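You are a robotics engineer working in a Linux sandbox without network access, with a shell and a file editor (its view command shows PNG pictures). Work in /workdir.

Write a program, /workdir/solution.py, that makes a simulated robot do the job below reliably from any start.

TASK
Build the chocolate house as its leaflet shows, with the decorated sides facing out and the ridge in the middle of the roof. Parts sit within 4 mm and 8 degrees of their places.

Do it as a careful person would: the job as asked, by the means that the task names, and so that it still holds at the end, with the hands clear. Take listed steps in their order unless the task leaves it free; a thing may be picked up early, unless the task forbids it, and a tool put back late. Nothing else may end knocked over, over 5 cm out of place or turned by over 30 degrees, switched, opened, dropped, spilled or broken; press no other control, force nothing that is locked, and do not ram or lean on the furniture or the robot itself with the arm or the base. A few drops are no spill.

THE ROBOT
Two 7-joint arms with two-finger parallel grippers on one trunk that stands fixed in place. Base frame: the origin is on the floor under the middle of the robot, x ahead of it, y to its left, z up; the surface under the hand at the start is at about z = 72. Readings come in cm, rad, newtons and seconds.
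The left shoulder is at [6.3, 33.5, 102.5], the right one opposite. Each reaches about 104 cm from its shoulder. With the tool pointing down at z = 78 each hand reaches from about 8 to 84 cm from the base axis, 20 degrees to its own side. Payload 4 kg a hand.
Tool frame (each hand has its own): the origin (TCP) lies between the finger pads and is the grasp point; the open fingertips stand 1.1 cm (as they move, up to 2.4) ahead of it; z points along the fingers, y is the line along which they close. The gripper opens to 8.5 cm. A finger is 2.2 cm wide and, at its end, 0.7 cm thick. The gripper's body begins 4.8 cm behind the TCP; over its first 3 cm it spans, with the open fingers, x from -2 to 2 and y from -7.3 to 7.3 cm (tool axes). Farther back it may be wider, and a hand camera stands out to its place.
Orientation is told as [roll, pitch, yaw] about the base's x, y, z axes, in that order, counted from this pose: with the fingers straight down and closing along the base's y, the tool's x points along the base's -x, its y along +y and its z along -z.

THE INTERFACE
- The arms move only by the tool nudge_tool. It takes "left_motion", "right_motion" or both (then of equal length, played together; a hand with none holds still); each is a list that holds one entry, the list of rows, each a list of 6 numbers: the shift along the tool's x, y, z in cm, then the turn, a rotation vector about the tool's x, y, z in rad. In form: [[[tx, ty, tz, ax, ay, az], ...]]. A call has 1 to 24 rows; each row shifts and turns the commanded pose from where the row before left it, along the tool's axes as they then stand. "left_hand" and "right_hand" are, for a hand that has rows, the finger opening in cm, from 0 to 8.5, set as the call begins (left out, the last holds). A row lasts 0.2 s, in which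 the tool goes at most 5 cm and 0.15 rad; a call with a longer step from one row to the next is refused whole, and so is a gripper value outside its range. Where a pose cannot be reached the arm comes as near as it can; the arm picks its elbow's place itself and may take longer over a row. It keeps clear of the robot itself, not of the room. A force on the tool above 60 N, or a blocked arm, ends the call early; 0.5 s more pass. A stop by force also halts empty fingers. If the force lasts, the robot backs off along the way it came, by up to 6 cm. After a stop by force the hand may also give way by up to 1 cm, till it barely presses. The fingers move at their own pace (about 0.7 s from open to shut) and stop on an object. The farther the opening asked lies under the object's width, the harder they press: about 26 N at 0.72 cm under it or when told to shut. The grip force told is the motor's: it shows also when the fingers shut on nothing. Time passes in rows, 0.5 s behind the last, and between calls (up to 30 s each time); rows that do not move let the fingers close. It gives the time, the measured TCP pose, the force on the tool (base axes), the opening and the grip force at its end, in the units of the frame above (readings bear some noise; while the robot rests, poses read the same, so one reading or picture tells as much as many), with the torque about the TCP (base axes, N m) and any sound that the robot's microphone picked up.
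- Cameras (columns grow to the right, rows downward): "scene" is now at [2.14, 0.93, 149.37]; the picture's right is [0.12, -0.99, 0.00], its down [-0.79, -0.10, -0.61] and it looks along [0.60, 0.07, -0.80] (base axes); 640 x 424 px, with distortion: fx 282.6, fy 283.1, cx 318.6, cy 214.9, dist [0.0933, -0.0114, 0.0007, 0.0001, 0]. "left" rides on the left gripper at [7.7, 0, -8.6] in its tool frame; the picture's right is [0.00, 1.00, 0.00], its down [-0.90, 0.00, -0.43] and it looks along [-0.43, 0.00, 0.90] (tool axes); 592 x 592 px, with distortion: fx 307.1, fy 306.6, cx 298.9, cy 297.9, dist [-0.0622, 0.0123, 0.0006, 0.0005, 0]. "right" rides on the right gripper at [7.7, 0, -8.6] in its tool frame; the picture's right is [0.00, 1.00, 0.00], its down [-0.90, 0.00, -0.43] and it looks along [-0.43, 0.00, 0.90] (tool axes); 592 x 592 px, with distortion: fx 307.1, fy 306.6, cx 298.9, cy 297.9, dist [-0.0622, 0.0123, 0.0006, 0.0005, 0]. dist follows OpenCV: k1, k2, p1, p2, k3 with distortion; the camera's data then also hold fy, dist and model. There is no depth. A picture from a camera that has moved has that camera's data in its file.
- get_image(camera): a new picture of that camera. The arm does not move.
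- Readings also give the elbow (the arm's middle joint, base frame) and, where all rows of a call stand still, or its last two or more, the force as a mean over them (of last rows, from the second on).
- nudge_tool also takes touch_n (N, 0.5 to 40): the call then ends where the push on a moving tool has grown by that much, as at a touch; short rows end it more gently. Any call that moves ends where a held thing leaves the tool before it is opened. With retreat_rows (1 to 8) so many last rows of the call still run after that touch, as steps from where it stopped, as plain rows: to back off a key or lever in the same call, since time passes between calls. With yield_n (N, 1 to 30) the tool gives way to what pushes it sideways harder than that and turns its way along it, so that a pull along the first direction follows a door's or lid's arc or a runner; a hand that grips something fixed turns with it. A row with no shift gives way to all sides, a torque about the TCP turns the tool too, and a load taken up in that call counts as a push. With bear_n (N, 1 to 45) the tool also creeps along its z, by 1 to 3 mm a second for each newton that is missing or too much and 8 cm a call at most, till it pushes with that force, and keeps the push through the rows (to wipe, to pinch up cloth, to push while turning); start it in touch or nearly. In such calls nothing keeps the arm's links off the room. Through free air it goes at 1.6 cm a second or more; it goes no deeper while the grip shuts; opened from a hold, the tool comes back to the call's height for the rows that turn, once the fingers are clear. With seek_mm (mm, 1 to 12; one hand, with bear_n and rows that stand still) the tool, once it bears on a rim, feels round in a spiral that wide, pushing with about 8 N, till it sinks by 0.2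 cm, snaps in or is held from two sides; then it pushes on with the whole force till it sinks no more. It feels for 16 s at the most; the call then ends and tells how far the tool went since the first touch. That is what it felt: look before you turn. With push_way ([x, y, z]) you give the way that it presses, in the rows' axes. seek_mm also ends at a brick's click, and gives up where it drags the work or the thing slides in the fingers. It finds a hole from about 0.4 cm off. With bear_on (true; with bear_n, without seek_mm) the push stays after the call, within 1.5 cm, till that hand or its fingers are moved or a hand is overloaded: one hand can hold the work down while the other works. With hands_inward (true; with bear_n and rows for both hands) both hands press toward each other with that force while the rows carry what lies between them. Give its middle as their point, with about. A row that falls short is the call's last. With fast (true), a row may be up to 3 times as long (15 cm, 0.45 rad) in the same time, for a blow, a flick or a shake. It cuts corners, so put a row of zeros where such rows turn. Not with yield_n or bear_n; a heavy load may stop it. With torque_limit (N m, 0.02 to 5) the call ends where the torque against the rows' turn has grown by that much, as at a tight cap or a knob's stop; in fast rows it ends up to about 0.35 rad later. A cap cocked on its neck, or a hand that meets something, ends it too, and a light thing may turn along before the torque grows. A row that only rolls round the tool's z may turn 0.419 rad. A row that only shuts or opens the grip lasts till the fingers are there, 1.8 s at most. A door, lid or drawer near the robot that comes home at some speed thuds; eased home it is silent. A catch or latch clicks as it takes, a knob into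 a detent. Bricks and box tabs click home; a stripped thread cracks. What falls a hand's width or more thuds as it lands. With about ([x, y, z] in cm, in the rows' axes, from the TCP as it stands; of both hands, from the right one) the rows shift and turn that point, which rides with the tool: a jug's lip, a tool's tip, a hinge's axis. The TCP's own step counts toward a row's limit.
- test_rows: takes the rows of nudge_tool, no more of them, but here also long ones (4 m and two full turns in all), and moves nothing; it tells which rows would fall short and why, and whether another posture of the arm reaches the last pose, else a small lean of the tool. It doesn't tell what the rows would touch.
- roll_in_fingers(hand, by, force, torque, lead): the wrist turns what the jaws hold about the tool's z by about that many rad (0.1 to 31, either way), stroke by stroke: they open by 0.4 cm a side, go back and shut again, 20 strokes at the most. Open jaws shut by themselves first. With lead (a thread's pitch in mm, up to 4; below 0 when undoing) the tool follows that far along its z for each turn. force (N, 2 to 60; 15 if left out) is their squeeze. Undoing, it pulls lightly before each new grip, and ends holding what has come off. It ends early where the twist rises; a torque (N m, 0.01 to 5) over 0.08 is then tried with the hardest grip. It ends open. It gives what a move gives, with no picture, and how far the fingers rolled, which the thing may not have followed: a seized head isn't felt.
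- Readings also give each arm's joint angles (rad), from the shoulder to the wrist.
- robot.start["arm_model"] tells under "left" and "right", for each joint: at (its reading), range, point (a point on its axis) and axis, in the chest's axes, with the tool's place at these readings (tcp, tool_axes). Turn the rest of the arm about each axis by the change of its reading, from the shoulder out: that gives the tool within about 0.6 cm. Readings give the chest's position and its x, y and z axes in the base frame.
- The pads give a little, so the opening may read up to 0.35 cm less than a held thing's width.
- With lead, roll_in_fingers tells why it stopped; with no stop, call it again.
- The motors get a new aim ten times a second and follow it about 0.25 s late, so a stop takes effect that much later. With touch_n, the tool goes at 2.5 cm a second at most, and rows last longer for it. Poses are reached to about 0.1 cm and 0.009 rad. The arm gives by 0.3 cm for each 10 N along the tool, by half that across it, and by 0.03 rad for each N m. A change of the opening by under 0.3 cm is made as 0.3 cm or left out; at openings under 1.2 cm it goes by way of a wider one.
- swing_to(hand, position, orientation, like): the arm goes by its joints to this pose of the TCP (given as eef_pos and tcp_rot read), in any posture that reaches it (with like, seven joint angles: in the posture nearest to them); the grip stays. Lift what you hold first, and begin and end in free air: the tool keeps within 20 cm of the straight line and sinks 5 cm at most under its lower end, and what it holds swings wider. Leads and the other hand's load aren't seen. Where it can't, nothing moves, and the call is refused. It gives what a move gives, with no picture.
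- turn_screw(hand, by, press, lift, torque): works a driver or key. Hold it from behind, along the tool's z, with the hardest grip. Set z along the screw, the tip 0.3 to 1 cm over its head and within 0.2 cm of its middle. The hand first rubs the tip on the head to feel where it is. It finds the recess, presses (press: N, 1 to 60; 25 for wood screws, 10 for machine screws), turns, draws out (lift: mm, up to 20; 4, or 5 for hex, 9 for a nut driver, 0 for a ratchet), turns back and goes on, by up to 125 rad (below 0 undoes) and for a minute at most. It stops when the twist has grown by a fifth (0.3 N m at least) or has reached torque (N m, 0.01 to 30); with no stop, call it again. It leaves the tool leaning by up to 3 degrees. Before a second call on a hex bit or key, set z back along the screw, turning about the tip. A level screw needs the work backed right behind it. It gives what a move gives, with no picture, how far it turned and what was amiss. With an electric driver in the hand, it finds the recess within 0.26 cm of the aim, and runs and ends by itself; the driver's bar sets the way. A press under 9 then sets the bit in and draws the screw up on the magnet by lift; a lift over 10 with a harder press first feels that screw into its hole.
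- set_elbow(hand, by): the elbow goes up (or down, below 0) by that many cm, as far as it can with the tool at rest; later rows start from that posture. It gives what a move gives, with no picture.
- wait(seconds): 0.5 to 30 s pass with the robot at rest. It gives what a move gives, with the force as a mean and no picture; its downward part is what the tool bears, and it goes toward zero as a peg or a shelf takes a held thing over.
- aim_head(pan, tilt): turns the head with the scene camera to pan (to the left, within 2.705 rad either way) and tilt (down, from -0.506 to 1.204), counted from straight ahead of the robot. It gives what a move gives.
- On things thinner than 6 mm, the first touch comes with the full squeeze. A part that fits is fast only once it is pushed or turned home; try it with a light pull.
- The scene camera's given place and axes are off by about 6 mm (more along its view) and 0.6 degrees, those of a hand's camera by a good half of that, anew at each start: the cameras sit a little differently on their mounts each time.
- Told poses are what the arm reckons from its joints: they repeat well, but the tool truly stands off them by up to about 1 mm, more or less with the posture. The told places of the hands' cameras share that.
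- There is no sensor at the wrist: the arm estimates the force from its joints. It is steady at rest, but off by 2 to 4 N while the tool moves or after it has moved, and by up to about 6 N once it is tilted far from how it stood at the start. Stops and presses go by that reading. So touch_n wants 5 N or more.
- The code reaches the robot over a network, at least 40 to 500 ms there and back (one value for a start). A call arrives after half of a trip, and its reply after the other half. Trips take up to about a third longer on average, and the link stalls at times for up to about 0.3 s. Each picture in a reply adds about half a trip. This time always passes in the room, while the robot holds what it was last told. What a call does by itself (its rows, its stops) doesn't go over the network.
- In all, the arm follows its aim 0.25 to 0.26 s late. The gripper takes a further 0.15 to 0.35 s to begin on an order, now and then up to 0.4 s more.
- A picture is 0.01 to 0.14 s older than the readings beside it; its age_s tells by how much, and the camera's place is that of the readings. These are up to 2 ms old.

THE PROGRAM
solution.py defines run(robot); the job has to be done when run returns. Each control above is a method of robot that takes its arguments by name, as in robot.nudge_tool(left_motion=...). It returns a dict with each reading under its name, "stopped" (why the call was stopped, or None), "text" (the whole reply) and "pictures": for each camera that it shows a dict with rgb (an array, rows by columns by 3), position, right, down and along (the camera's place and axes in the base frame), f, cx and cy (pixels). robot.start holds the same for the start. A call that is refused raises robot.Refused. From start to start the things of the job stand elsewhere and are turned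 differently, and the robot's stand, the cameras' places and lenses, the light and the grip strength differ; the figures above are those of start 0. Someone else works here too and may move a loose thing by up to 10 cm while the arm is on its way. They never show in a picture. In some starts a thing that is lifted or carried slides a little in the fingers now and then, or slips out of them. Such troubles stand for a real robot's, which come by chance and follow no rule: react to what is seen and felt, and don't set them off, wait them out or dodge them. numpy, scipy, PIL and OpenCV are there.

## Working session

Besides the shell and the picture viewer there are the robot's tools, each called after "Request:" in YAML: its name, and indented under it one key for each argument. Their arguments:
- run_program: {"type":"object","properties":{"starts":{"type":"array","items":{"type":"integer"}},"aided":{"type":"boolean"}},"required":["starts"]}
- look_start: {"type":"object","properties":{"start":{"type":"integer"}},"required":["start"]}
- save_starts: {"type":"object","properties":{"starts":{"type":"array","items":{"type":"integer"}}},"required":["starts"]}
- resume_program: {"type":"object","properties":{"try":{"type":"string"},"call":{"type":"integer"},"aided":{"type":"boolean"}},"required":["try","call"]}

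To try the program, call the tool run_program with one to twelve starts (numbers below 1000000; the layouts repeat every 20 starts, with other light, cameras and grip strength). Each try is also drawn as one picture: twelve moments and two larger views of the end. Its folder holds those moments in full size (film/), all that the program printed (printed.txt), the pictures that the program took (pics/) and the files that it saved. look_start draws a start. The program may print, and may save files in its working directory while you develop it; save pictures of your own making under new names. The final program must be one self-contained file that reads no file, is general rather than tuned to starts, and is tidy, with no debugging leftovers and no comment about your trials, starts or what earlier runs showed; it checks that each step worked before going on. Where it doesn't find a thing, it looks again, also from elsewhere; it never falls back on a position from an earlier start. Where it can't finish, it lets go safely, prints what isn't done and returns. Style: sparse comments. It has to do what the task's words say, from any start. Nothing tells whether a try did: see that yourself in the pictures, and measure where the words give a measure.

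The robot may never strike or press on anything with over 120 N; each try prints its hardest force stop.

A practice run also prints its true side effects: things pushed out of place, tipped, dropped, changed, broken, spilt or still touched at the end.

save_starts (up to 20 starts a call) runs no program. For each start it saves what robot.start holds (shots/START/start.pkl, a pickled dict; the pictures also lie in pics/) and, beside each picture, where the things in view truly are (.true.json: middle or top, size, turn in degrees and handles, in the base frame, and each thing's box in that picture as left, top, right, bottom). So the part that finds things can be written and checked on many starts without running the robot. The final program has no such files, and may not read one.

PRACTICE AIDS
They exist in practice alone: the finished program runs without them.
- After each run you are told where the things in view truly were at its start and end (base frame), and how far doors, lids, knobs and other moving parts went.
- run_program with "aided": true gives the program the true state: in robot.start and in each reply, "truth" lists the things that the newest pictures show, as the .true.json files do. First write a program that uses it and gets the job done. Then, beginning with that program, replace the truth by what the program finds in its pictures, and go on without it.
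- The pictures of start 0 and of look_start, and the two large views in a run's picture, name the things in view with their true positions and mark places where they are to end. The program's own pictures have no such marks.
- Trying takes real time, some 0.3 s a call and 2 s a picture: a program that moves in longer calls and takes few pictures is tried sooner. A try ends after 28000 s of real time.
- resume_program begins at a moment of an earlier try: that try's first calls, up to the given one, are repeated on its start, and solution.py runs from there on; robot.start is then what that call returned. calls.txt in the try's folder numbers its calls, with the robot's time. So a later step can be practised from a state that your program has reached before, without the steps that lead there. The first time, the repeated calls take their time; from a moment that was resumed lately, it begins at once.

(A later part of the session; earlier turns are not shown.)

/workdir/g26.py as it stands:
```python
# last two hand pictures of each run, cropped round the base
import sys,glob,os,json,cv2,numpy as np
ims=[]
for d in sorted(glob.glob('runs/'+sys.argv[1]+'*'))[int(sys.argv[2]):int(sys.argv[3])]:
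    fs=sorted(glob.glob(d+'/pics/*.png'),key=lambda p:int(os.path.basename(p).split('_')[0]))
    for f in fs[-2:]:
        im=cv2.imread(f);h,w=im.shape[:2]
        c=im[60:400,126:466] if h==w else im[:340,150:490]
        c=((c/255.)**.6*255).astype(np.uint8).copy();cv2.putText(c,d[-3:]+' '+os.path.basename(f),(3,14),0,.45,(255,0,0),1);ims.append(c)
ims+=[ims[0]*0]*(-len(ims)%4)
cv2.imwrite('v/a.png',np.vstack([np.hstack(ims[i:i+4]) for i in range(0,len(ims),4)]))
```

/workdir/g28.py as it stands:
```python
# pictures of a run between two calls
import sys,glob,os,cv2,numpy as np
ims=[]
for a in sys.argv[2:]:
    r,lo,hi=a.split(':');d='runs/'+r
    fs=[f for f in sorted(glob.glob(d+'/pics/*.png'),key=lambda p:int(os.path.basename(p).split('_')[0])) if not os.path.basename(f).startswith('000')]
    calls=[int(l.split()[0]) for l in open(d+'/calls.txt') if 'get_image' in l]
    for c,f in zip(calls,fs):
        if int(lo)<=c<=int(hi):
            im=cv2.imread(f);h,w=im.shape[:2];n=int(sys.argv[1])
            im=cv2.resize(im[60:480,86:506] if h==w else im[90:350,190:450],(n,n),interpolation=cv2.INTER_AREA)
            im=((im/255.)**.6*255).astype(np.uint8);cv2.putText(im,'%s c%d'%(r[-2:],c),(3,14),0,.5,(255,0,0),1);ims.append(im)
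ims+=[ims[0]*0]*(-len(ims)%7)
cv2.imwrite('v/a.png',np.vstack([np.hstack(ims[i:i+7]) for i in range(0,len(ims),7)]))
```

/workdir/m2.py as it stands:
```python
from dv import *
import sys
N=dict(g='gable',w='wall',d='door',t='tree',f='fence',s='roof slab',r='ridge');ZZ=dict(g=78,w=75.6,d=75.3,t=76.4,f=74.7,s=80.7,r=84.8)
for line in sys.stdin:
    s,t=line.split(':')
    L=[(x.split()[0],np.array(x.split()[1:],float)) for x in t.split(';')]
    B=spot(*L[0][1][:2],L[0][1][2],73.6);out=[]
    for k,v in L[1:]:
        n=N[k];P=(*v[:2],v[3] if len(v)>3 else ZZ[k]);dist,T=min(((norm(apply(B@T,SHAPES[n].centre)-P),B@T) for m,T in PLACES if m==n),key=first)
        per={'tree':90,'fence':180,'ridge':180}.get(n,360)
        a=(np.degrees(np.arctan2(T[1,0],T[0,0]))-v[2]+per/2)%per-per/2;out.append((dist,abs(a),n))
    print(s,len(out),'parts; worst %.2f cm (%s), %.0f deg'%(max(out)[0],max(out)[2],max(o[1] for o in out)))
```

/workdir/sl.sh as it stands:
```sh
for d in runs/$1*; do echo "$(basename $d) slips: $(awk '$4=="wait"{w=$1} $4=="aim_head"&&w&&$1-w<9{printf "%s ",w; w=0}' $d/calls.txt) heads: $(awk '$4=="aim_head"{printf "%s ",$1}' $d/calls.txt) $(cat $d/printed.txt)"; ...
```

Request:
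run_program:
  starts: [1010,1031,1052,1073,1094,1115,1136,1157,1178,1199]

```text
start 1010: the program ran to its end; ended at 793 s after 379 calls; force stops 0; side effects: none; picture: runs/035_start1010/film.png
truly, at the start (base frame, cm): chocolate house base middle [58.9, 9.2, 72.8], turned -105.0 degrees; chocolate gable middle [63.9, -15.0, 78.0], turned -96.0 degrees; chocolate gable middle [57.0, -14.2, 78.0], turned -96.0 degrees; chocolate wall middle [50.0, -13.5, 75.6], turned -96.0 degrees; chocolate wall middle [43.0, -12.7, 75.6], turned -96.0 degrees; chocolate door middle [54.7, 27.5, 75.3], turned -89.0 degrees; chocolate tree middle [47.6, 27.0, 76.4], turned -89.0 degrees; chocolate tree middle [43.7, 34.6, 76.4], turned -89.0 degrees; chocolate fence middle [54.5, 35.5, 74.7], turned -89.0 degrees; chocolate fence middle [49.3, 35.4, 74.7], turned -89.0 degrees; chocolate roof slab middle [67.2, 32.6, 76.2], turned -89.0 degrees; chocolate roof slab middle [60.7, 32.5, 76.2], turned -89.0 degrees; chocolate ridge middle [41.6, 14.5, 74.2], turned -16.0 degrees; roof holder middle [56.0, 32.4, 72.8], turned -89.0 degrees; wall holder middle [53.5, -13.9, 72.8], turned -96.0 degrees; wide stock bag middle [52.0, 66.0, 76.0], turned 86.0 degrees
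truly, at the end (base frame, cm): chocolate house base middle [58.9, 9.2, 72.8], turned -105.0 degrees; chocolate gable middle [56.3, 9.9, 78.0], turned -105.0 degrees; chocolate gable middle [65.4, 7.5, 78.0], turned 76.0 degrees; chocolate wall middle [59.8, 4.6, 75.6], turned -14.0 degrees; chocolate door middle [55.2, 10.2, 75.3], turned -105.0 degrees; chocolate tree middle [58.5, 17.8, 76.4], turned 76.0 degrees; chocolate tree middle [54.3, 2.0, 76.4], turned 165.0 degrees; chocolate fence middle [53.6, 16.0, 74.7], turned -104.0 degrees; chocolate fence middle [50.9, 5.9, 74.7], turned -105.0 degrees; chocolate roof slab middle [60.2, 6.2, 80.7], turned -15.0 degrees; chocolate roof slab middle [61.5, 11.2, 80.7], turned 165.0 degrees; chocolate ridge middle [60.8, 8.8, 84.8], turned 75.0 degrees; wide stock bag middle [52.0, 66.0, 76.0], turned 86.0 degrees; roof holder middle [55.9, 32.4, 72.8], turned -89.0 degrees

start 1031: the program ran to its end; ended at 911 s after 388 calls; force stops 0; side effects: none; picture: runs/035_start1031/film.png
truly, at the start (base frame, cm): chocolate house base middle [46.9, 7.8, 72.8], turned -102.0 degrees; chocolate gable middle [51.8, -18.2, 78.0], turned -87.0 degrees; chocolate gable middle [44.8, -18.6, 78.0], turned -87.0 degrees; chocolate wall middle [37.8, -18.9, 75.6], turned -87.0 degrees; chocolate wall middle [30.8, -19.2, 75.6], turned -87.0 degrees; chocolate door middle [41.8, 28.6, 75.3], turned -85.0 degrees; chocolate tree middle [34.8, 27.6, 76.4], turned -85.0 degrees; chocolate tree middle [30.5, 35.0, 76.4], turned -85.0 degrees; chocolate fence middle [41.2, 36.6, 74.7], turned -85.0 degrees; chocolate fence middle [36.0, 36.1, 74.7], turned -85.0 degrees; chocolate roof slab middle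 [54.0, 34.4, 76.2], turned -85.0 degrees; chocolate roof slab middle [47.6, 33.9, 76.2], turned -85.0 degrees; chocolate ridge middle [27.0, 13.8, 74.2], turned -172.0 degrees; wall holder middle [41.3, -18.7, 72.8], turned -87.0 degrees; roof holder middle [42.8, 33.5, 72.8], turned -85.0 degrees; wide stock bag middle [37.0, 66.0, 76.0], turned 86.0 degrees
truly, at the end (base frame, cm): chocolate house base middle [46.9, 7.8, 72.8], turned -102.0 degrees; chocolate gable middle [44.2, 8.3, 78.0], turned -102.0 degrees; chocolate gable middle [53.4, 6.3, 78.0], turned 78.0 degrees; chocolate wall middle [47.9, 3.2, 75.6], turned -12.0 degrees; chocolate door middle [43.2, 8.6, 75.3], turned -103.0 degrees; chocolate tree middle [46.1, 16.3, 76.4], turned -12.0 degrees; chocolate tree middle [42.6, 0.3, 76.4], turned 167.0 degrees; chocolate fence middle [39.1, 4.2, 74.7], turned 77.0 degrees; chocolate fence middle [41.3, 14.3, 74.7], turned 77.0 degrees; chocolate roof slab middle [49.5, 9.8, 80.7], turned 168.0 degrees; chocolate roof slab middle [48.4, 4.8, 80.7], turned -12.0 degrees; chocolate ridge middle [48.9, 7.3, 84.8], turned -102.0 degrees; wide stock bag middle [37.0, 66.0, 76.0], turned 86.0 degrees; roof holder middle [42.8, 33.5, 72.8], turned -85.0 degrees; wall holder middle [41.4, -18.7, 72.8], turned -87.0 degrees

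start 1052: the program ran to its end; ended at 723 s after 362 calls; force stops 0; side effects: none; picture: runs/035_start1052/film.png
truly, at the start (base frame, cm): chocolate house base middle [60.2, 3.8, 72.8], turned -103.0 degrees; chocolate gable middle [65.1, -18.4, 78.0], turned -77.0 degrees; chocolate gable middle [58.2, -20.0, 78.0], turned -77.0 degrees; chocolate wall middle [51.4, -21.6, 75.6], turned -77.0 degrees; chocolate wall middle [44.6, -23.2, 75.6], turned -77.0 degrees; chocolate door middle [53.1, 23.6, 75.3], turned -83.0 degrees; chocolate tree middle [46.1, 22.3, 76.4], turned -83.0 degrees; chocolate tree middle [41.4, 29.4, 76.4], turned -83.0 degrees; chocolate fence middle [52.1, 31.5, 74.7], turned -83.0 degrees; chocolate fence middle [46.9, 30.8, 74.7], turned -83.0 degrees; chocolate roof slab middle [65.0, 30.0, 76.2], turned -83.0 degrees; chocolate roof slab middle [58.6, 29.1, 76.2], turned -83.0 degrees; chocolate ridge middle [43.7, 4.3, 74.2], turned 7.0 degrees; roof holder middle [53.9, 28.5, 72.8], turned -83.0 degrees; wall holder middle [54.8, -20.8, 72.8], turned -77.0 degrees; wide stock bag middle [52.0, 61.0, 76.0], turned 86.0 degrees
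truly, at the end (base frame, cm): chocolate house base middle [60.2, 3.9, 72.8], turned -103.0 degrees; chocolate gable middle [66.8, 2.4, 78.0], turned 77.0 degrees; chocolate gable middle [57.6, 4.5, 78.0], turned -103.0 degrees; chocolate wall middle [61.2, -0.6, 75.6], turned -13.0 degrees; chocolate door middle [56.5, 4.7, 75.3], turned -103.0 degrees; chocolate tree middle [55.9, -3.5, 76.4], turned 167.0 degrees; chocolate tree middle [59.5, 12.5, 76.4], turned -13.0 degrees; chocolate fence middle [52.3, 0.4, 74.7], turned -103.0 degrees; chocolate fence middle [54.7, 10.5, 74.7], turned -103.0 degrees; chocolate roof slab middle [61.6, 0.9, 80.7], turned -13.0 degrees; chocolate roof slab middle [62.9, 6.0, 80.7], turned 167.0 degrees; chocolate ridge middle [62.1, 3.5, 84.8], turned 77.0 degrees; wide stock bag middle [52.0, 61.0, 76.0], turned 86.0 degrees; roof holder middle [53.9, 28.5, 72.8], turned -83.0 degrees

start 1073: the program ran to its end; ended at 797 s after 382 calls; force stops 0; side effects: none; picture: runs/035_start1073/film.png
truly, at the start (base frame, cm): chocolate house base middle [51.5, -3.0, 72.8], turned -89.0 degrees; chocolate gable middle [67.3, -34.9, 78.0], turned -107.0 degrees; chocolate gable middle [60.6, -32.9, 78.0], turned -107.0 degrees; chocolate wall middle [53.9, -30.9, 75.6], turned -107.0 degrees; chocolate wall middle [47.2, -28.9, 75.6], turned -107.0 degrees; chocolate door middle [49.2, 15.7, 75.3], turned -76.0 degrees; chocolate tree middle [42.4, 13.6, 76.4], turned -76.0 degrees; chocolate tree middle [36.9, 20.1, 76.4], turned -76.0 degrees; chocolate fence middle [47.2, 23.5, 74.7], turned -76.0 degrees; chocolate fence middle [42.2, 22.2, 74.7], turned -76.0 degrees; chocolate roof slab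 middle [60.3, 23.5, 76.2], turned -76.0 degrees; chocolate roof slab middle [54.0, 21.9, 76.2], turned -76.0 degrees; chocolate ridge middle [38.0, -0.4, 74.2], turned 176.0 degrees; roof holder middle [49.4, 20.7, 72.8], turned -76.0 degrees; wall holder middle [57.3, -31.9, 72.8], turned -107.0 degrees; chocolate house leaflet middle [77.1, 19.9, 85.3], turned -89.0 degrees
truly, at the end (base frame, cm): chocolate house base middle [51.5, -3.0, 72.8], turned -89.0 degrees; chocolate gable middle [48.8, -3.1, 78.0], turned -89.0 degrees; chocolate wall middle [53.5, -7.2, 75.6], turned 1.0 degrees; chocolate door middle [47.6, -3.1, 75.3], turned -89.0 degrees; chocolate tree middle [48.9, -11.3, 76.4], turned 1.0 degrees; chocolate tree middle [48.7, 5.2, 76.4], turned 1.0 degrees; chocolate fence middle [44.5, 2.0, 74.7], turned -89.0 degrees; chocolate fence middle [44.7, -8.3, 74.7], turned -89.0 degrees; chocolate roof slab middle [53.6, -5.6, 80.7], turned 1.0 degrees; chocolate roof slab middle [53.5, -0.4, 80.7], turned -179.0 degrees; chocolate ridge middle [53.5, -3.0, 84.8], turned -89.0 degrees; wide stock bag middle [47.0, 51.0, 76.0], turned 86.0 degrees; green tea sachet middle [45.5, 66.9, 72.3], turned 111.0 degrees; tub lid middle [42.0, 75.5, 77.4], turned 127.0 degrees; wall holder middle [57.2, -31.9, 72.8], turned -107.0 degrees; food tub middle [42.0, 75.5, 74.6], turned 127.0 degrees

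start 1094: the program ran to its end; ended at 966 s after 380 calls; force stops 0; side effects: none; picture: runs/035_start1094/film.png
truly, at the start (base frame, cm): chocolate house base middle [58.4, -5.9, 72.8], turned 115.0 degrees; chocolate gable middle [72.8, -29.7, 78.0], turned -73.0 degrees; chocolate gable middle [66.1, -31.8, 78.0], turned -73.0 degrees; chocolate wall middle [59.5, -33.9, 75.6], turned -73.0 degrees; chocolate wall middle [52.8, -36.0, 75.6], turned -73.0 degrees; chocolate door middle [57.5, 14.4, 75.3], turned -86.0 degrees; chocolate tree middle [50.4, 13.5, 76.4], turned -86.0 degrees; chocolate tree middle [46.2, 20.9, 76.4], turned -86.0 degrees; chocolate fence middle [56.9, 22.3, 74.7], turned -86.0 degrees; chocolate fence middle [51.8, 22.0, 74.7], turned -86.0 degrees; chocolate roof slab middle [69.8, 20.0, 76.2], turned -86.0 degrees; chocolate roof slab middle [63.3, 19.6, 76.2], turned -86.0 degrees; chocolate ridge middle [40.5, -2.2, 74.2], turned 4.0 degrees; roof holder middle [58.6, 19.2, 72.8], turned -86.0 degrees; wall holder middle [62.8, -32.9, 72.8], turned -73.0 degrees; wide stock bag middle [52.0, 51.0, 76.0], turned 86.0 degrees
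truly, at the end (base frame, cm): chocolate house base middle [58.4, -5.9, 72.8], turned 115.0 degrees; chocolate gable middle [60.8, -4.7, 78.0], turned 116.0 degrees; chocolate gable middle [52.3, -8.8, 78.0], turned -65.0 degrees; chocolate wall middle [58.4, -10.6, 75.6], turned 25.0 degrees; chocolate wall middle [54.8, -3.0, 75.6], turned -154.0 degrees; chocolate tree middle [64.2, -12.2, 76.4], turned -65.0 degrees; chocolate tree middle [57.2, 2.7, 76.4], turned 25.0 degrees; chocolate fence middle [66.8, -7.6, 74.7], turned 115.0 degrees; chocolate fence middle [62.4, 1.7, 74.7], turned 115.0 degrees; chocolate roof slab middle [57.7, -9.1, 80.7], turned 25.0 degrees; chocolate roof slab middle [55.5, -4.4, 80.7], turned -155.0 degrees; chocolate ridge middle [56.6, -6.7, 84.8], turned -65.0 degrees; wide stock bag middle [52.0, 51.0, 76.0], turned 86.0 degrees; green tea sachet middle [50.5, 66.9, 72.3], turned 111.0 degrees; tub lid middle [47.0, 75.5, 77.4], turned 127.0 degrees; food tub middle [47.0, 75.5, 74.6], turned 127.0 degrees

start 1115: the program ran to its end; ended at 914 s after 402 calls; force stops 0; side effects: none; picture: runs/035_start1115/film.png
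truly, at the start (base frame, cm): chocolate house base middle [62.5, -4.3, 72.8], turned 5.0 degrees; chocolate gable middle [80.3, -29.0, 78.0], turned -89.0 degrees; chocolate gable middle [73.3, -29.1, 78.0], turned -89.0 degrees; chocolate wall middle [66.3, -29.2, 75.6], turned -89.0 degrees; chocolate wall middle [59.3, -29.4, 75.6], turned -89.0 degrees; chocolate door middle [59.9, 14.9, 75.3], turned -80.0 degrees; chocolate tree middle [53.0, 13.3, 76.4], turned -80.0 degrees; chocolate tree middle [48.0, 20.2, 76.4], turned -80.0 degrees; chocolate fence middle [58.5, 22.8, 74.7], turned -80.0 degrees; chocolate fence middle [53.3, 21.9, 74.7], turned -80.0 degrees; chocolate roof slab middle [71.5, 21.9, 76.2], turned -80.0 degrees; chocolate roof slab middle [65.1, 20.7, 76.2], turned -80.0 degrees; chocolate ridge middle [44.0, -20.3, 74.2], turned -178.0 degrees; roof holder middle [60.4, 19.9, 72.8], turned -80.0 degrees; wall holder middle [69.8, -29.2, 72.8], turned -89.0 degrees; wide stock bag middle [57.0, 51.0, 76.0], turned 86.0 degrees
truly, at the end (base frame, cm): chocolate house base middle [62.5, -4.3, 72.8], turned 5.0 degrees; chocolate gable middle [62.7, -7.0, 78.0], turned 5.0 degrees; chocolate gable middle [61.9, 2.3, 78.0], turned -175.0 degrees; chocolate wall middle [58.1, -2.6, 75.6], turned -85.0 degrees; chocolate wall middle [66.5, -2.0, 75.6], turned 95.0 degrees; chocolate tree middle [70.9, -6.2, 76.4], turned 95.0 degrees; chocolate tree middle [54.5, -7.6, 76.4], turned 95.0 degrees; chocolate fence middle [57.8, -11.6, 74.7], turned -175.0 degrees; chocolate fence middle [68.2, -10.8, 74.7], turned 4.0 degrees; chocolate roof slab middle [64.9, -2.2, 80.7], turned 95.0 degrees; chocolate roof slab middle [59.7, -2.5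, 80.7], turned -85.0 degrees; chocolate ridge middle [62.3, -2.4, 84.8], turned -175.0 degrees; wide stock bag middle [57.0, 51.0, 76.0], turned 86.0 degrees; tub lid middle [52.1, 75.5, 77.4], turned 127.0 degrees; green tea sachet middle [55.6, 66.9, 72.3], turned 111.0 degrees; food tub middle [52.1, 75.5, 74.6], turned 127.0 degrees

start 1136: the program ran to its end; ended at 882 s after 385 calls; force stops 0; side effects: none; picture: runs/035_start1136/film.png
truly, at the start (base frame, cm): chocolate house base middle [54.0, -13.7, 72.8], turned 89.0 degrees; chocolate gable middle [65.0, -37.4, 78.0], turned -88.0 degrees; chocolate gable middle [58.0, -37.6, 78.0], turned -88.0 degrees; chocolate wall middle [51.0, -37.9, 75.6], turned -88.0 degrees; chocolate wall middle [44.0, -38.1, 75.6], turned -88.0 degrees; chocolate door middle [46.7, 8.6, 75.3], turned -95.0 degrees; chocolate tree middle [39.6, 8.9, 76.4], turned -95.0 degrees; chocolate tree middle [36.6, 16.9, 76.4], turned -95.0 degrees; chocolate fence middle [47.4, 16.6, 74.7], turned -95.0 degrees; chocolate fence middle [42.2, 17.1, 74.7], turned -95.0 degrees; chocolate roof slab middle [59.7, 12.3, 76.2], turned -95.0 degrees; chocolate roof slab middle [53.3, 12.9, 76.2], turned -95.0 degrees; chocolate ridge middle [38.4, -4.9, 74.2], turned 5.0 degrees; roof holder middle [48.5, 13.3, 72.8], turned -95.0 degrees; wall holder middle [54.5, -37.7, 72.8], turned -88.0 degrees; chocolate house leaflet middle [81.6, 11.9, 85.3], turned -96.0 degrees
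truly, at the end (base frame, cm): chocolate house base middle [54.0, -13.7, 72.8], turned 89.0 degrees; chocolate gable middle [47.3, -13.7, 78.0], turned -90.0 degrees; chocolate gable middle [56.7, -13.8, 78.0], turned 89.0 degrees; chocolate wall middle [52.0, -9.6, 75.6], turned 179.0 degrees; chocolate wall middle [51.9, -18.0, 75.6], turned -1.0 degrees; chocolate door middle [57.8, -13.8, 75.3], turned 89.0 degrees; chocolate tree middle [56.5, -22.0, 76.4], turned -90.0 degrees; chocolate tree middle [56.7, -5.6, 76.4], turned 0.0 degrees; chocolate fence middle [60.8, -19.0, 74.7], turned 89.0 degrees; chocolate fence middle [60.9, -8.7, 74.7], turned 90.0 degrees; chocolate roof slab middle [52.0, -11.1, 80.7], turned 179.0 degrees; chocolate roof slab middle [52.0, -16.3, 80.7], turned -1.0 degrees; chocolate ridge middle [52.0, -13.7, 84.8], turned -91.0 degrees; wide stock bag middle [47.0, 46.0, 76.0], turned 86.0 degrees; tub lid middle [42.0, 70.5, 77.4], turned 127.0 degrees; green tea sachet middle [45.5, 61.9, 72.3], turned 111.0 degrees

start 1157: the program ran to its end; ended at 756 s after 363 calls; force stops 0; side effects: none; picture: runs/035_start1157/film.png
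truly, at the start (base frame, cm): chocolate house base middle [50.7, -2.8, 72.8], turned -99.0 degrees; chocolate gable middle [63.1, -29.3, 78.0], turned -98.0 degrees; chocolate gable middle [56.1, -28.3, 78.0], turned -98.0 degrees; chocolate wall middle [49.2, -27.3, 75.6], turned -98.0 degrees; chocolate wall middle [42.3, -26.3, 75.6], turned -98.0 degrees; chocolate door middle [42.5, 20.5, 75.3], turned -109.0 degrees; chocolate tree middle [35.7, 22.4, 76.4], turned -109.0 degrees; chocolate tree middle [34.7, 30.9, 76.4], turned -109.0 degrees; chocolate fence middle [45.1, 28.1, 74.7], turned -109.0 degrees; chocolate fence middle [40.2, 29.8, 74.7], turned -109.0 degrees; chocolate roof slab middle [56.0, 20.9, 76.2], turned -109.0 degrees; chocolate roof slab middle [49.9, 23.0, 76.2], turned -109.0 degrees; chocolate ridge middle [34.1, 0.4, 74.2], turned 3.0 degrees; roof holder middle [45.4, 24.6, 72.8], turned -109.0 degrees; chocolate house leaflet middle [76.4, 21.9, 85.3], turned -81.0 degrees; wall holder middle [52.7, -27.8, 72.8], turned -98.0 degrees
truly, at the end (base frame, cm): chocolate house base middle [50.7, -2.7, 72.8], turned -99.0 degrees; chocolate gable middle [57.3, -3.8, 78.0], turned 81.0 degrees; chocolate gable middle [48.0, -2.3, 78.0], turned -99.0 degrees; chocolate wall middle [52.0, -7.2, 75.6], turned -9.0 degrees; chocolate door middle [46.9, -2.1, 75.3], turned -99.0 degrees; chocolate tree middle [46.8, -10.5, 76.4], turned 171.0 degrees; chocolate tree middle [49.5, 5.8, 76.4], turned -9.0 degrees; chocolate fence middle [44.8, 3.5, 74.7], turned -99.0 degrees; chocolate fence middle [43.1, -6.8, 74.7], turned 80.0 degrees; chocolate roof slab middle [53.1, -0.5, 80.7], turned 171.0 degrees; chocolate roof slab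 middle [52.3, -5.6, 80.7], turned -9.0 degrees; chocolate ridge middle [52.7, -3.1, 84.8], turned 81.0 degrees; wide stock bag middle [42.0, 56.0, 76.0], turned 86.0 degrees; roof holder middle [45.3, 24.6, 72.8], turned -109.0 degrees; green tea sachet middle [40.6, 71.9, 72.3], turned 111.0 degrees; wall holder middle [52.7, -27.8, 72.8], turned -98.0 degrees

start 1178: the program ran to its end; ended at 1036 s after 457 calls; force stops 0; side effects: none; picture: runs/035_start1178/film.png
truly, at the start (base frame, cm): chocolate house base middle [48.8, 0.1, 72.8], turned -77.0 degrees; chocolate gable middle [59.6, -29.3, 78.0], turned -95.0 degrees; chocolate gable middle [52.6, -28.7, 78.0], turned -95.0 degrees; chocolate wall middle [45.6, -28.1, 75.6], turned -95.0 degrees; chocolate wall middle [38.7, -27.5, 75.6], turned -95.0 degrees; chocolate door middle [43.0, 20.1, 75.3], turned -95.0 degrees; chocolate tree middle [35.8, 20.4, 76.4], turned -95.0 degrees; chocolate tree middle [32.9, 28.4, 76.4], turned -95.0 degrees; chocolate fence middle [43.7, 28.1, 74.7], turned -95.0 degrees; chocolate fence middle [38.5, 28.5, 74.7], turned -95.0 degrees; chocolate roof slab middle [56.0, 23.7, 76.2], turned -95.0 degrees; chocolate roof slab middle [49.5, 24.3, 76.2], turned -95.0 degrees; chocolate ridge middle [32.0, -4.8, 74.2], turned -1.0 degrees; roof holder middle [44.8, 24.7, 72.8], turned -95.0 degrees; wall holder middle [49.1, -28.4, 72.8], turned -95.0 degrees; chocolate house leaflet middle [77.8, 21.5, 85.3], turned -82.0 degrees
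truly, at the end (base frame, cm): chocolate house base middle [48.8, 0.1, 72.8], turned -77.0 degrees; chocolate gable middle [55.4, 1.7, 78.0], turned 103.0 degrees; chocolate gable middle [46.2, -0.5, 78.0], turned -77.0 degrees; chocolate wall middle [51.7, -3.5, 75.6], turned 13.0 degrees; chocolate door middle [45.1, -0.7, 75.3], turned -77.0 degrees; chocolate tree middle [48.2, -8.4, 76.4], turned 104.0 degrees; chocolate tree middle [44.4, 7.6, 76.4], turned 13.0 degrees; chocolate fence middle [43.3, -6.5, 74.7], turned 103.0 degrees; chocolate fence middle [40.9, 3.7, 74.7], turned 103.0 degrees; chocolate roof slab middle [50.3, 3.1, 80.7], turned -167.0 degrees; chocolate roof slab middle [51.4, -1.9, 80.7], turned 13.0 degrees; chocolate ridge middle [50.9, 0.6, 84.8], turned -77.0 degrees; wide stock bag middle [42.0, 56.0, 76.0], turned 86.0 degrees; wall holder middle [49.1, -28.4, 72.8], turned -95.0 degrees; roof holder middle [44.8, 24.7, 72.8], turned -95.0 degrees; green tea sachet middle [40.5, 71.9, 72.3], turned 111.0 degrees

start 1199: the program ran to its end; ended at 814 s after 376 calls; force stops 0; side effects: none; picture: runs/035_start1199/film.png
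truly, at the start (base frame, cm): chocolate house base middle [48.2, -8.2, 72.8], turned -99.0 degrees; chocolate gable middle [64.1, -30.3, 78.0], turned -79.0 degrees; chocolate gable middle [57.2, -31.6, 78.0], turned -79.0 degrees; chocolate wall middle [50.3, -32.9, 75.6], turned -79.0 degrees; chocolate wall middle [43.5, -34.2, 75.6], turned -79.0 degrees; chocolate door middle [44.6, 16.2, 75.3], turned -95.0 degrees; chocolate tree middle [37.5, 16.4, 76.4], turned -95.0 degrees; chocolate tree middle [34.4, 24.3, 76.4], turned -95.0 degrees; chocolate fence middle [45.2, 24.1, 74.7], turned -95.0 degrees; chocolate fence middle [40.1, 24.6, 74.7], turned -95.0 degrees; chocolate roof slab middle [57.6, 19.9, 76.2], turned -95.0 degrees; chocolate roof slab middle [51.1, 20.4, 76.2], turned -95.0 degrees; chocolate ridge middle [32.2, -12.0, 74.2], turned -13.0 degrees; roof holder middle [46.4, 20.8, 72.8], turned -95.0 degrees; chocolate house leaflet middle [78.6, 13.4, 85.3], turned -81.0 degrees; wall holder middle [53.8, -32.3, 72.8], turned -79.0 degrees
truly, at the end (base frame, cm): chocolate house base middle [48.2, -8.2, 72.8], turned -99.0 degrees; chocolate gable middle [45.5, -7.8, 78.0], turned -99.0 degrees; chocolate gable middle [54.8, -9.2, 78.0], turned 81.0 degrees; chocolate wall middle [49.6, -12.6, 75.6], turned -9.0 degrees; chocolate door middle [44.4, -7.6, 75.3], turned -99.0 degrees; chocolate tree middle [44.4, -16.0, 76.4], turned 171.0 degrees; chocolate tree middle [46.9, 0.3, 76.4], turned -9.0 degrees; chocolate fence middle [42.2, -2.0, 74.7], turned 81.0 degrees; chocolate fence middle [40.6, -12.3, 74.7], turned 81.0 degrees; chocolate roof slab middle [50.6, -6.0, 80.7], turned 171.0 degrees; chocolate roof slab middle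 [49.9, -11.1, 80.7], turned -9.0 degrees; chocolate ridge middle [50.3, -8.5, 84.8], turned 81.0 degrees; wide stock bag middle [42.0, 51.0, 76.0], turned 86.0 degrees; green tea sachet middle [40.5, 66.9, 72.3], turned 111.0 degrees; tub lid middle [37.0, 75.5, 77.4], turned 127.0 degrees; wall holder middle [53.8, -32.3, 72.8], turned -79.0 degrees
```

```bash
cd /workdir && python3 m2.py <<'E'
1010:b 58.9 9.2 -105;g 56.3 9.9 -105;g 65.4 7.5 76;w 59.8 4.6 -14;d 55.2 10.2 -105;t 58.5 17.8 76;t 54.3 2.0 165;f 53.6 16.0 -104;f 50.9 5.9 -105;s 60.2 6.2 -15;s 61.5 11.2 165;r 60.8 8.8 75
1031:b 46.9 7.8 -102;g 44.2 8.3 -102;g 53.4 6.3 78;w 47.9 3.2 -12;d 43.2 8.6 -103;t 46.1 16.3 -12;t 42.6 0.3 167;f 39.1 4.2 77;f 41.3 14.3 77;s 49.5 9.8 168;s 48.4 4.8 -12;r 48.9 7.3 -102
1052:b 60.2 3.9 -103;g 66.8 2.4 77;g 57.6 4.5 -103;w 61.2 -0.6 -13;d 56.5 4.7 -103;t 55.9 -3.5 167;t 59.5 12.5 -13;f 52.3 0.4 -103;f 54.7 10.5 -103;s 61.6 0.9 -13;s 62.9 6.0 167;r 62.1 3.5 77
1073:b 51.5 -3.0 -89;g 48.8 -3.1 -89;w 53.5 -7.2 1;d 47.6 -3.1 -89;t 48.9 -11.3 1;t 48.7 5.2 1;f 44.5 2.0 -89;f 44.7 -8.3 -89;s 53.6 -5.6 1;s 53.5 -0.4 -179;r 53.5 -3.0 -89
1094:b 58.4 -5.9 115;g 60.8 -4.7 116;g 52.3 -8.8 -65;w 58.4 -10.6 25;w 54.8 -3.0 -154;t 64.2 -12.2 -65;t 57.2 2.7 25;f 66.8 -7.6 115;f 62.4 1.7 115;s 57.7 -9.1 25;s 55.5 -4.4 -155;r 56.6 -6.7 -65
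1115:b 62.5 -4.3 5;g 62.7 -7.0 5;g 61.9 2.3 -175;w 58.1 -2.6 -85;w 66.5 -2.0 95;t 70.9 -6.2 95;t 54.5 -7.6 95;f 57.8 -11.6 -175;f 68.2 -10.8 4;s 64.9 -2.2 95;s 59.7 -2.5 -85;r 62.3 -2.4 -175
1136:b 54.0 -13.7 89;g 47.3 -13.7 -90;g 56.7 -13.8 89;w 52.0 -9.6 179;w 51.9 -18.0 -1;d 57.8 -13.8 89;t 56.5 -22.0 -90;t 56.7 -5.6 0;f 60.8 -19.0 89;f 60.9 -8.7 90;s 52.0 -11.1 179;s 52.0 -16.3 -1;r 52.0 -13.7 -91
1157:b 50.7 -2.7 -99;g 57.3 -3.8 81;g 48.0 -2.3 -99;w 52.0 -7.2 -9;d 46.9 -2.1 -99;t 46.8 -10.5 171;t 49.5 5.8 -9;f 44.8 3.5 -99;f 43.1 -6.8 80;s 53.1 -0.5 171;s 52.3 -5.6 -9;r 52.7 -3.1 81
1178:b 48.8 0.1 -77;g 55.4 1.7 103;g 46.2 -0.5 -77;w 51.7 -3.5 13;d 45.1 -0.7 -77;t 48.2 -8.4 104;t 44.4 7.6 13;f 43.3 -6.5 103;f 40.9 3.7 103;s 50.3 3.1 -167;s 51.4 -1.9 13;r 50.9 0.6 -77
1199:b 48.2 -8.2 -99;g 45.5 -7.8 -99;g 54.8 -9.2 81;w 49.6 -12.6 -9;d 44.4 -7.6 -99;t 44.4 -16.0 171;t 46.9 0.3 -9;f 42.2 -2.0 81;f 40.6 -12.3 81;s 50.6 -6.0 171;s 49.9 -11.1 -9;r 50.3 -8.5 81
E
bash sl.sh 035; python3 g26.py 035 0 10
```

```text
1010 11 parts; worst 0.13 cm (ridge), 1 deg
1031 11 parts; worst 0.14 cm (roof slab), 1 deg
1052 11 parts; worst 0.19 cm (roof slab), 0 deg
1073 10 parts; worst 0.16 cm (tree), 0 deg
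1094 11 parts; worst 0.12 cm (tree), 1 deg
1115 11 parts; worst 0.12 cm (fence), 1 deg
1136 12 parts; worst 0.17 cm (wall), 1 deg
1157 11 parts; worst 0.13 cm (tree), 1 deg
1178 11 parts; worst 0.17 cm (ridge), 1 deg
1199 11 parts; worst 0.14 cm (roof slab), 0 deg
035_start1010 slips:  heads: 6 8 10 12 14 32  
035_start1031 slips:  heads: 6 8 10 12 14 33  
035_start1052 slips:  heads: 6 8 10 12 14 32  
035_start1073 slips:  heads: 7 9 11 13 15 34  
035_start1094 slips:  heads: 7 9 11 13 15 34  
035_start1115 slips:  heads: 7 9 11 13 15 36 154  
035_start1136 slips:  heads: 7 9 11 13 15 36  
035_start1157 slips:  heads: 7 9 11 13 15 34  
035_start1178 slips: 73 336  heads: 7 9 11 13 15 34 78 94 339  
035_start1199 slips:  heads: 7 9 11 13 15 35  
```

View /workdir/v/a.png

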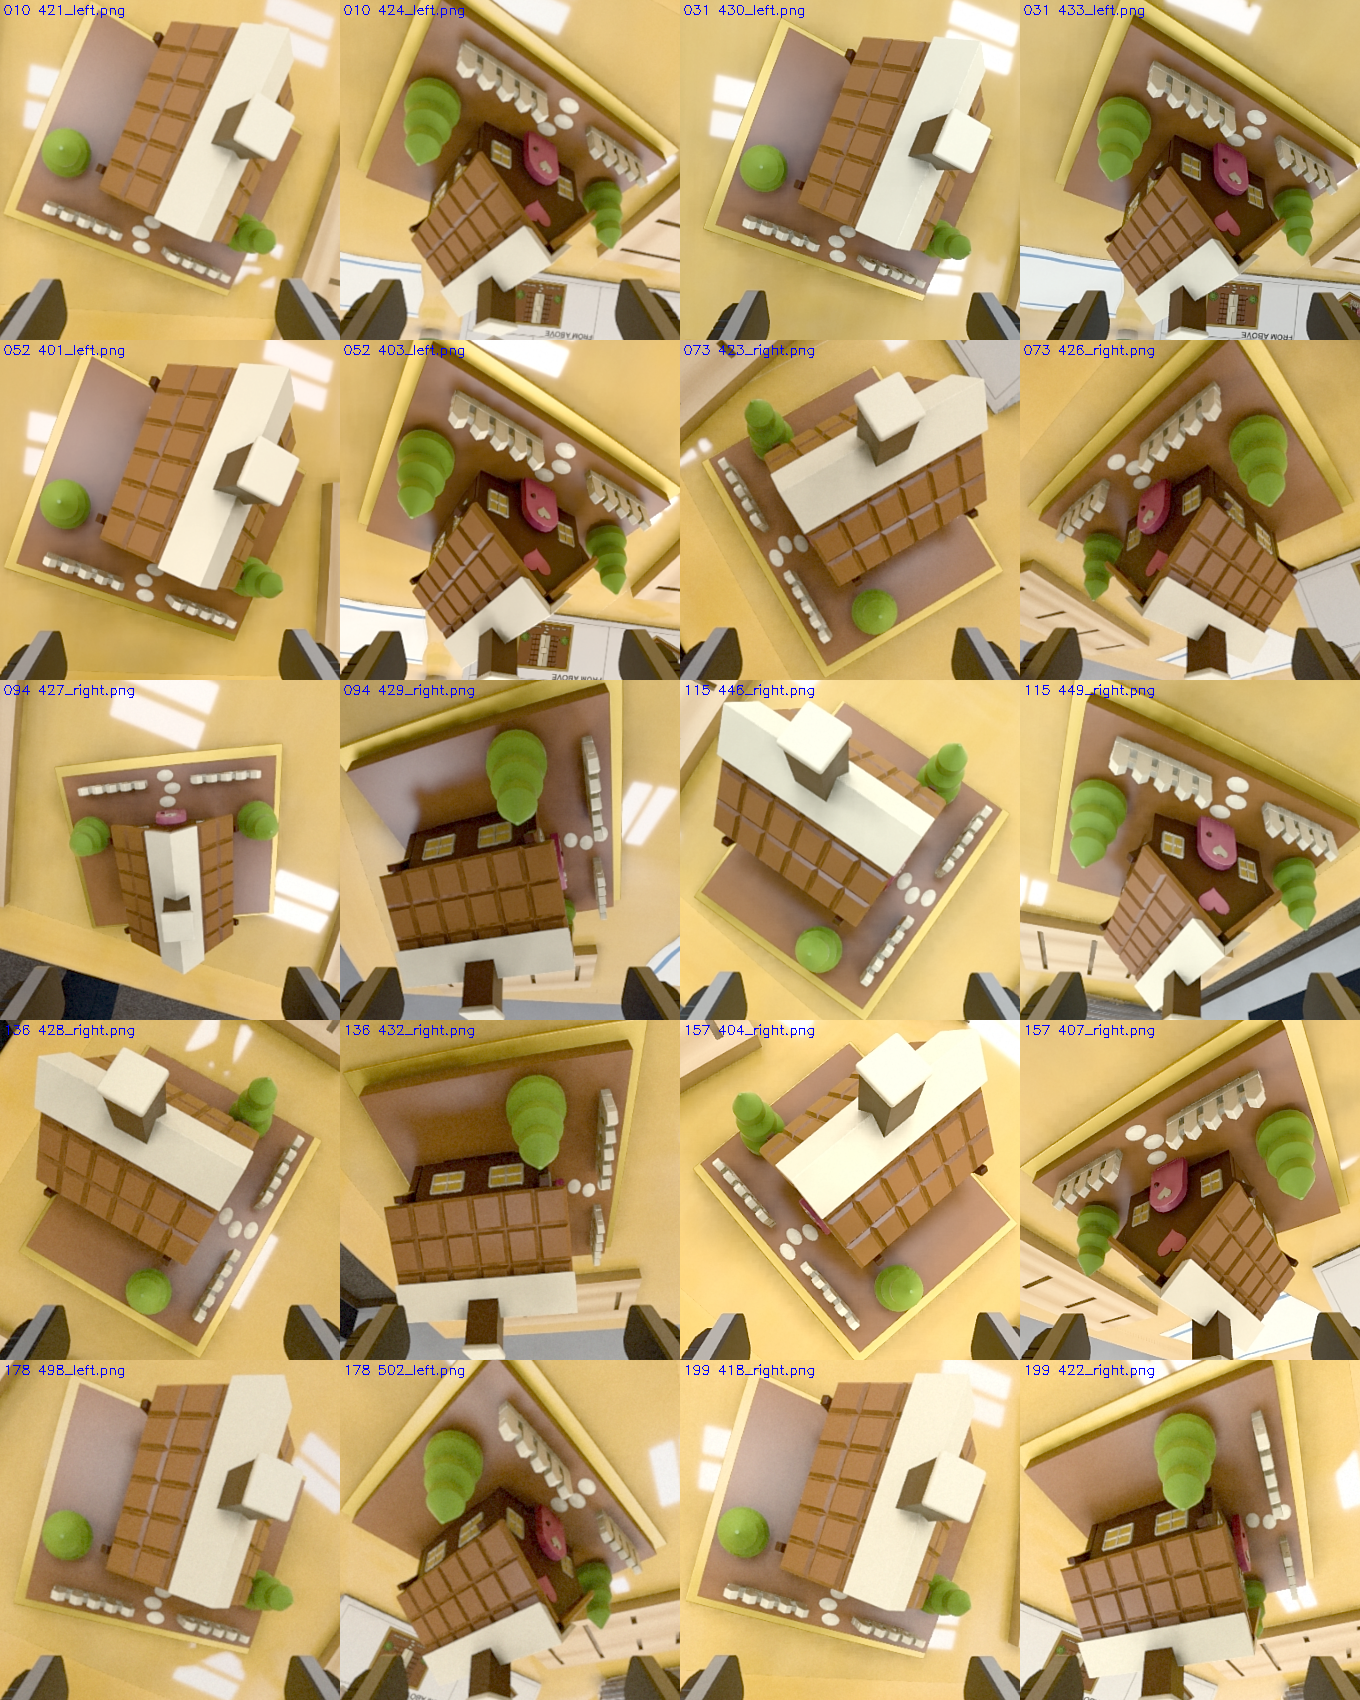

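```bash
cd /workdir && python3 g28.py 220 035_start1178:64:112 035_start1178:329:358 035_start1115:146:164
```

```text
(no output)
```

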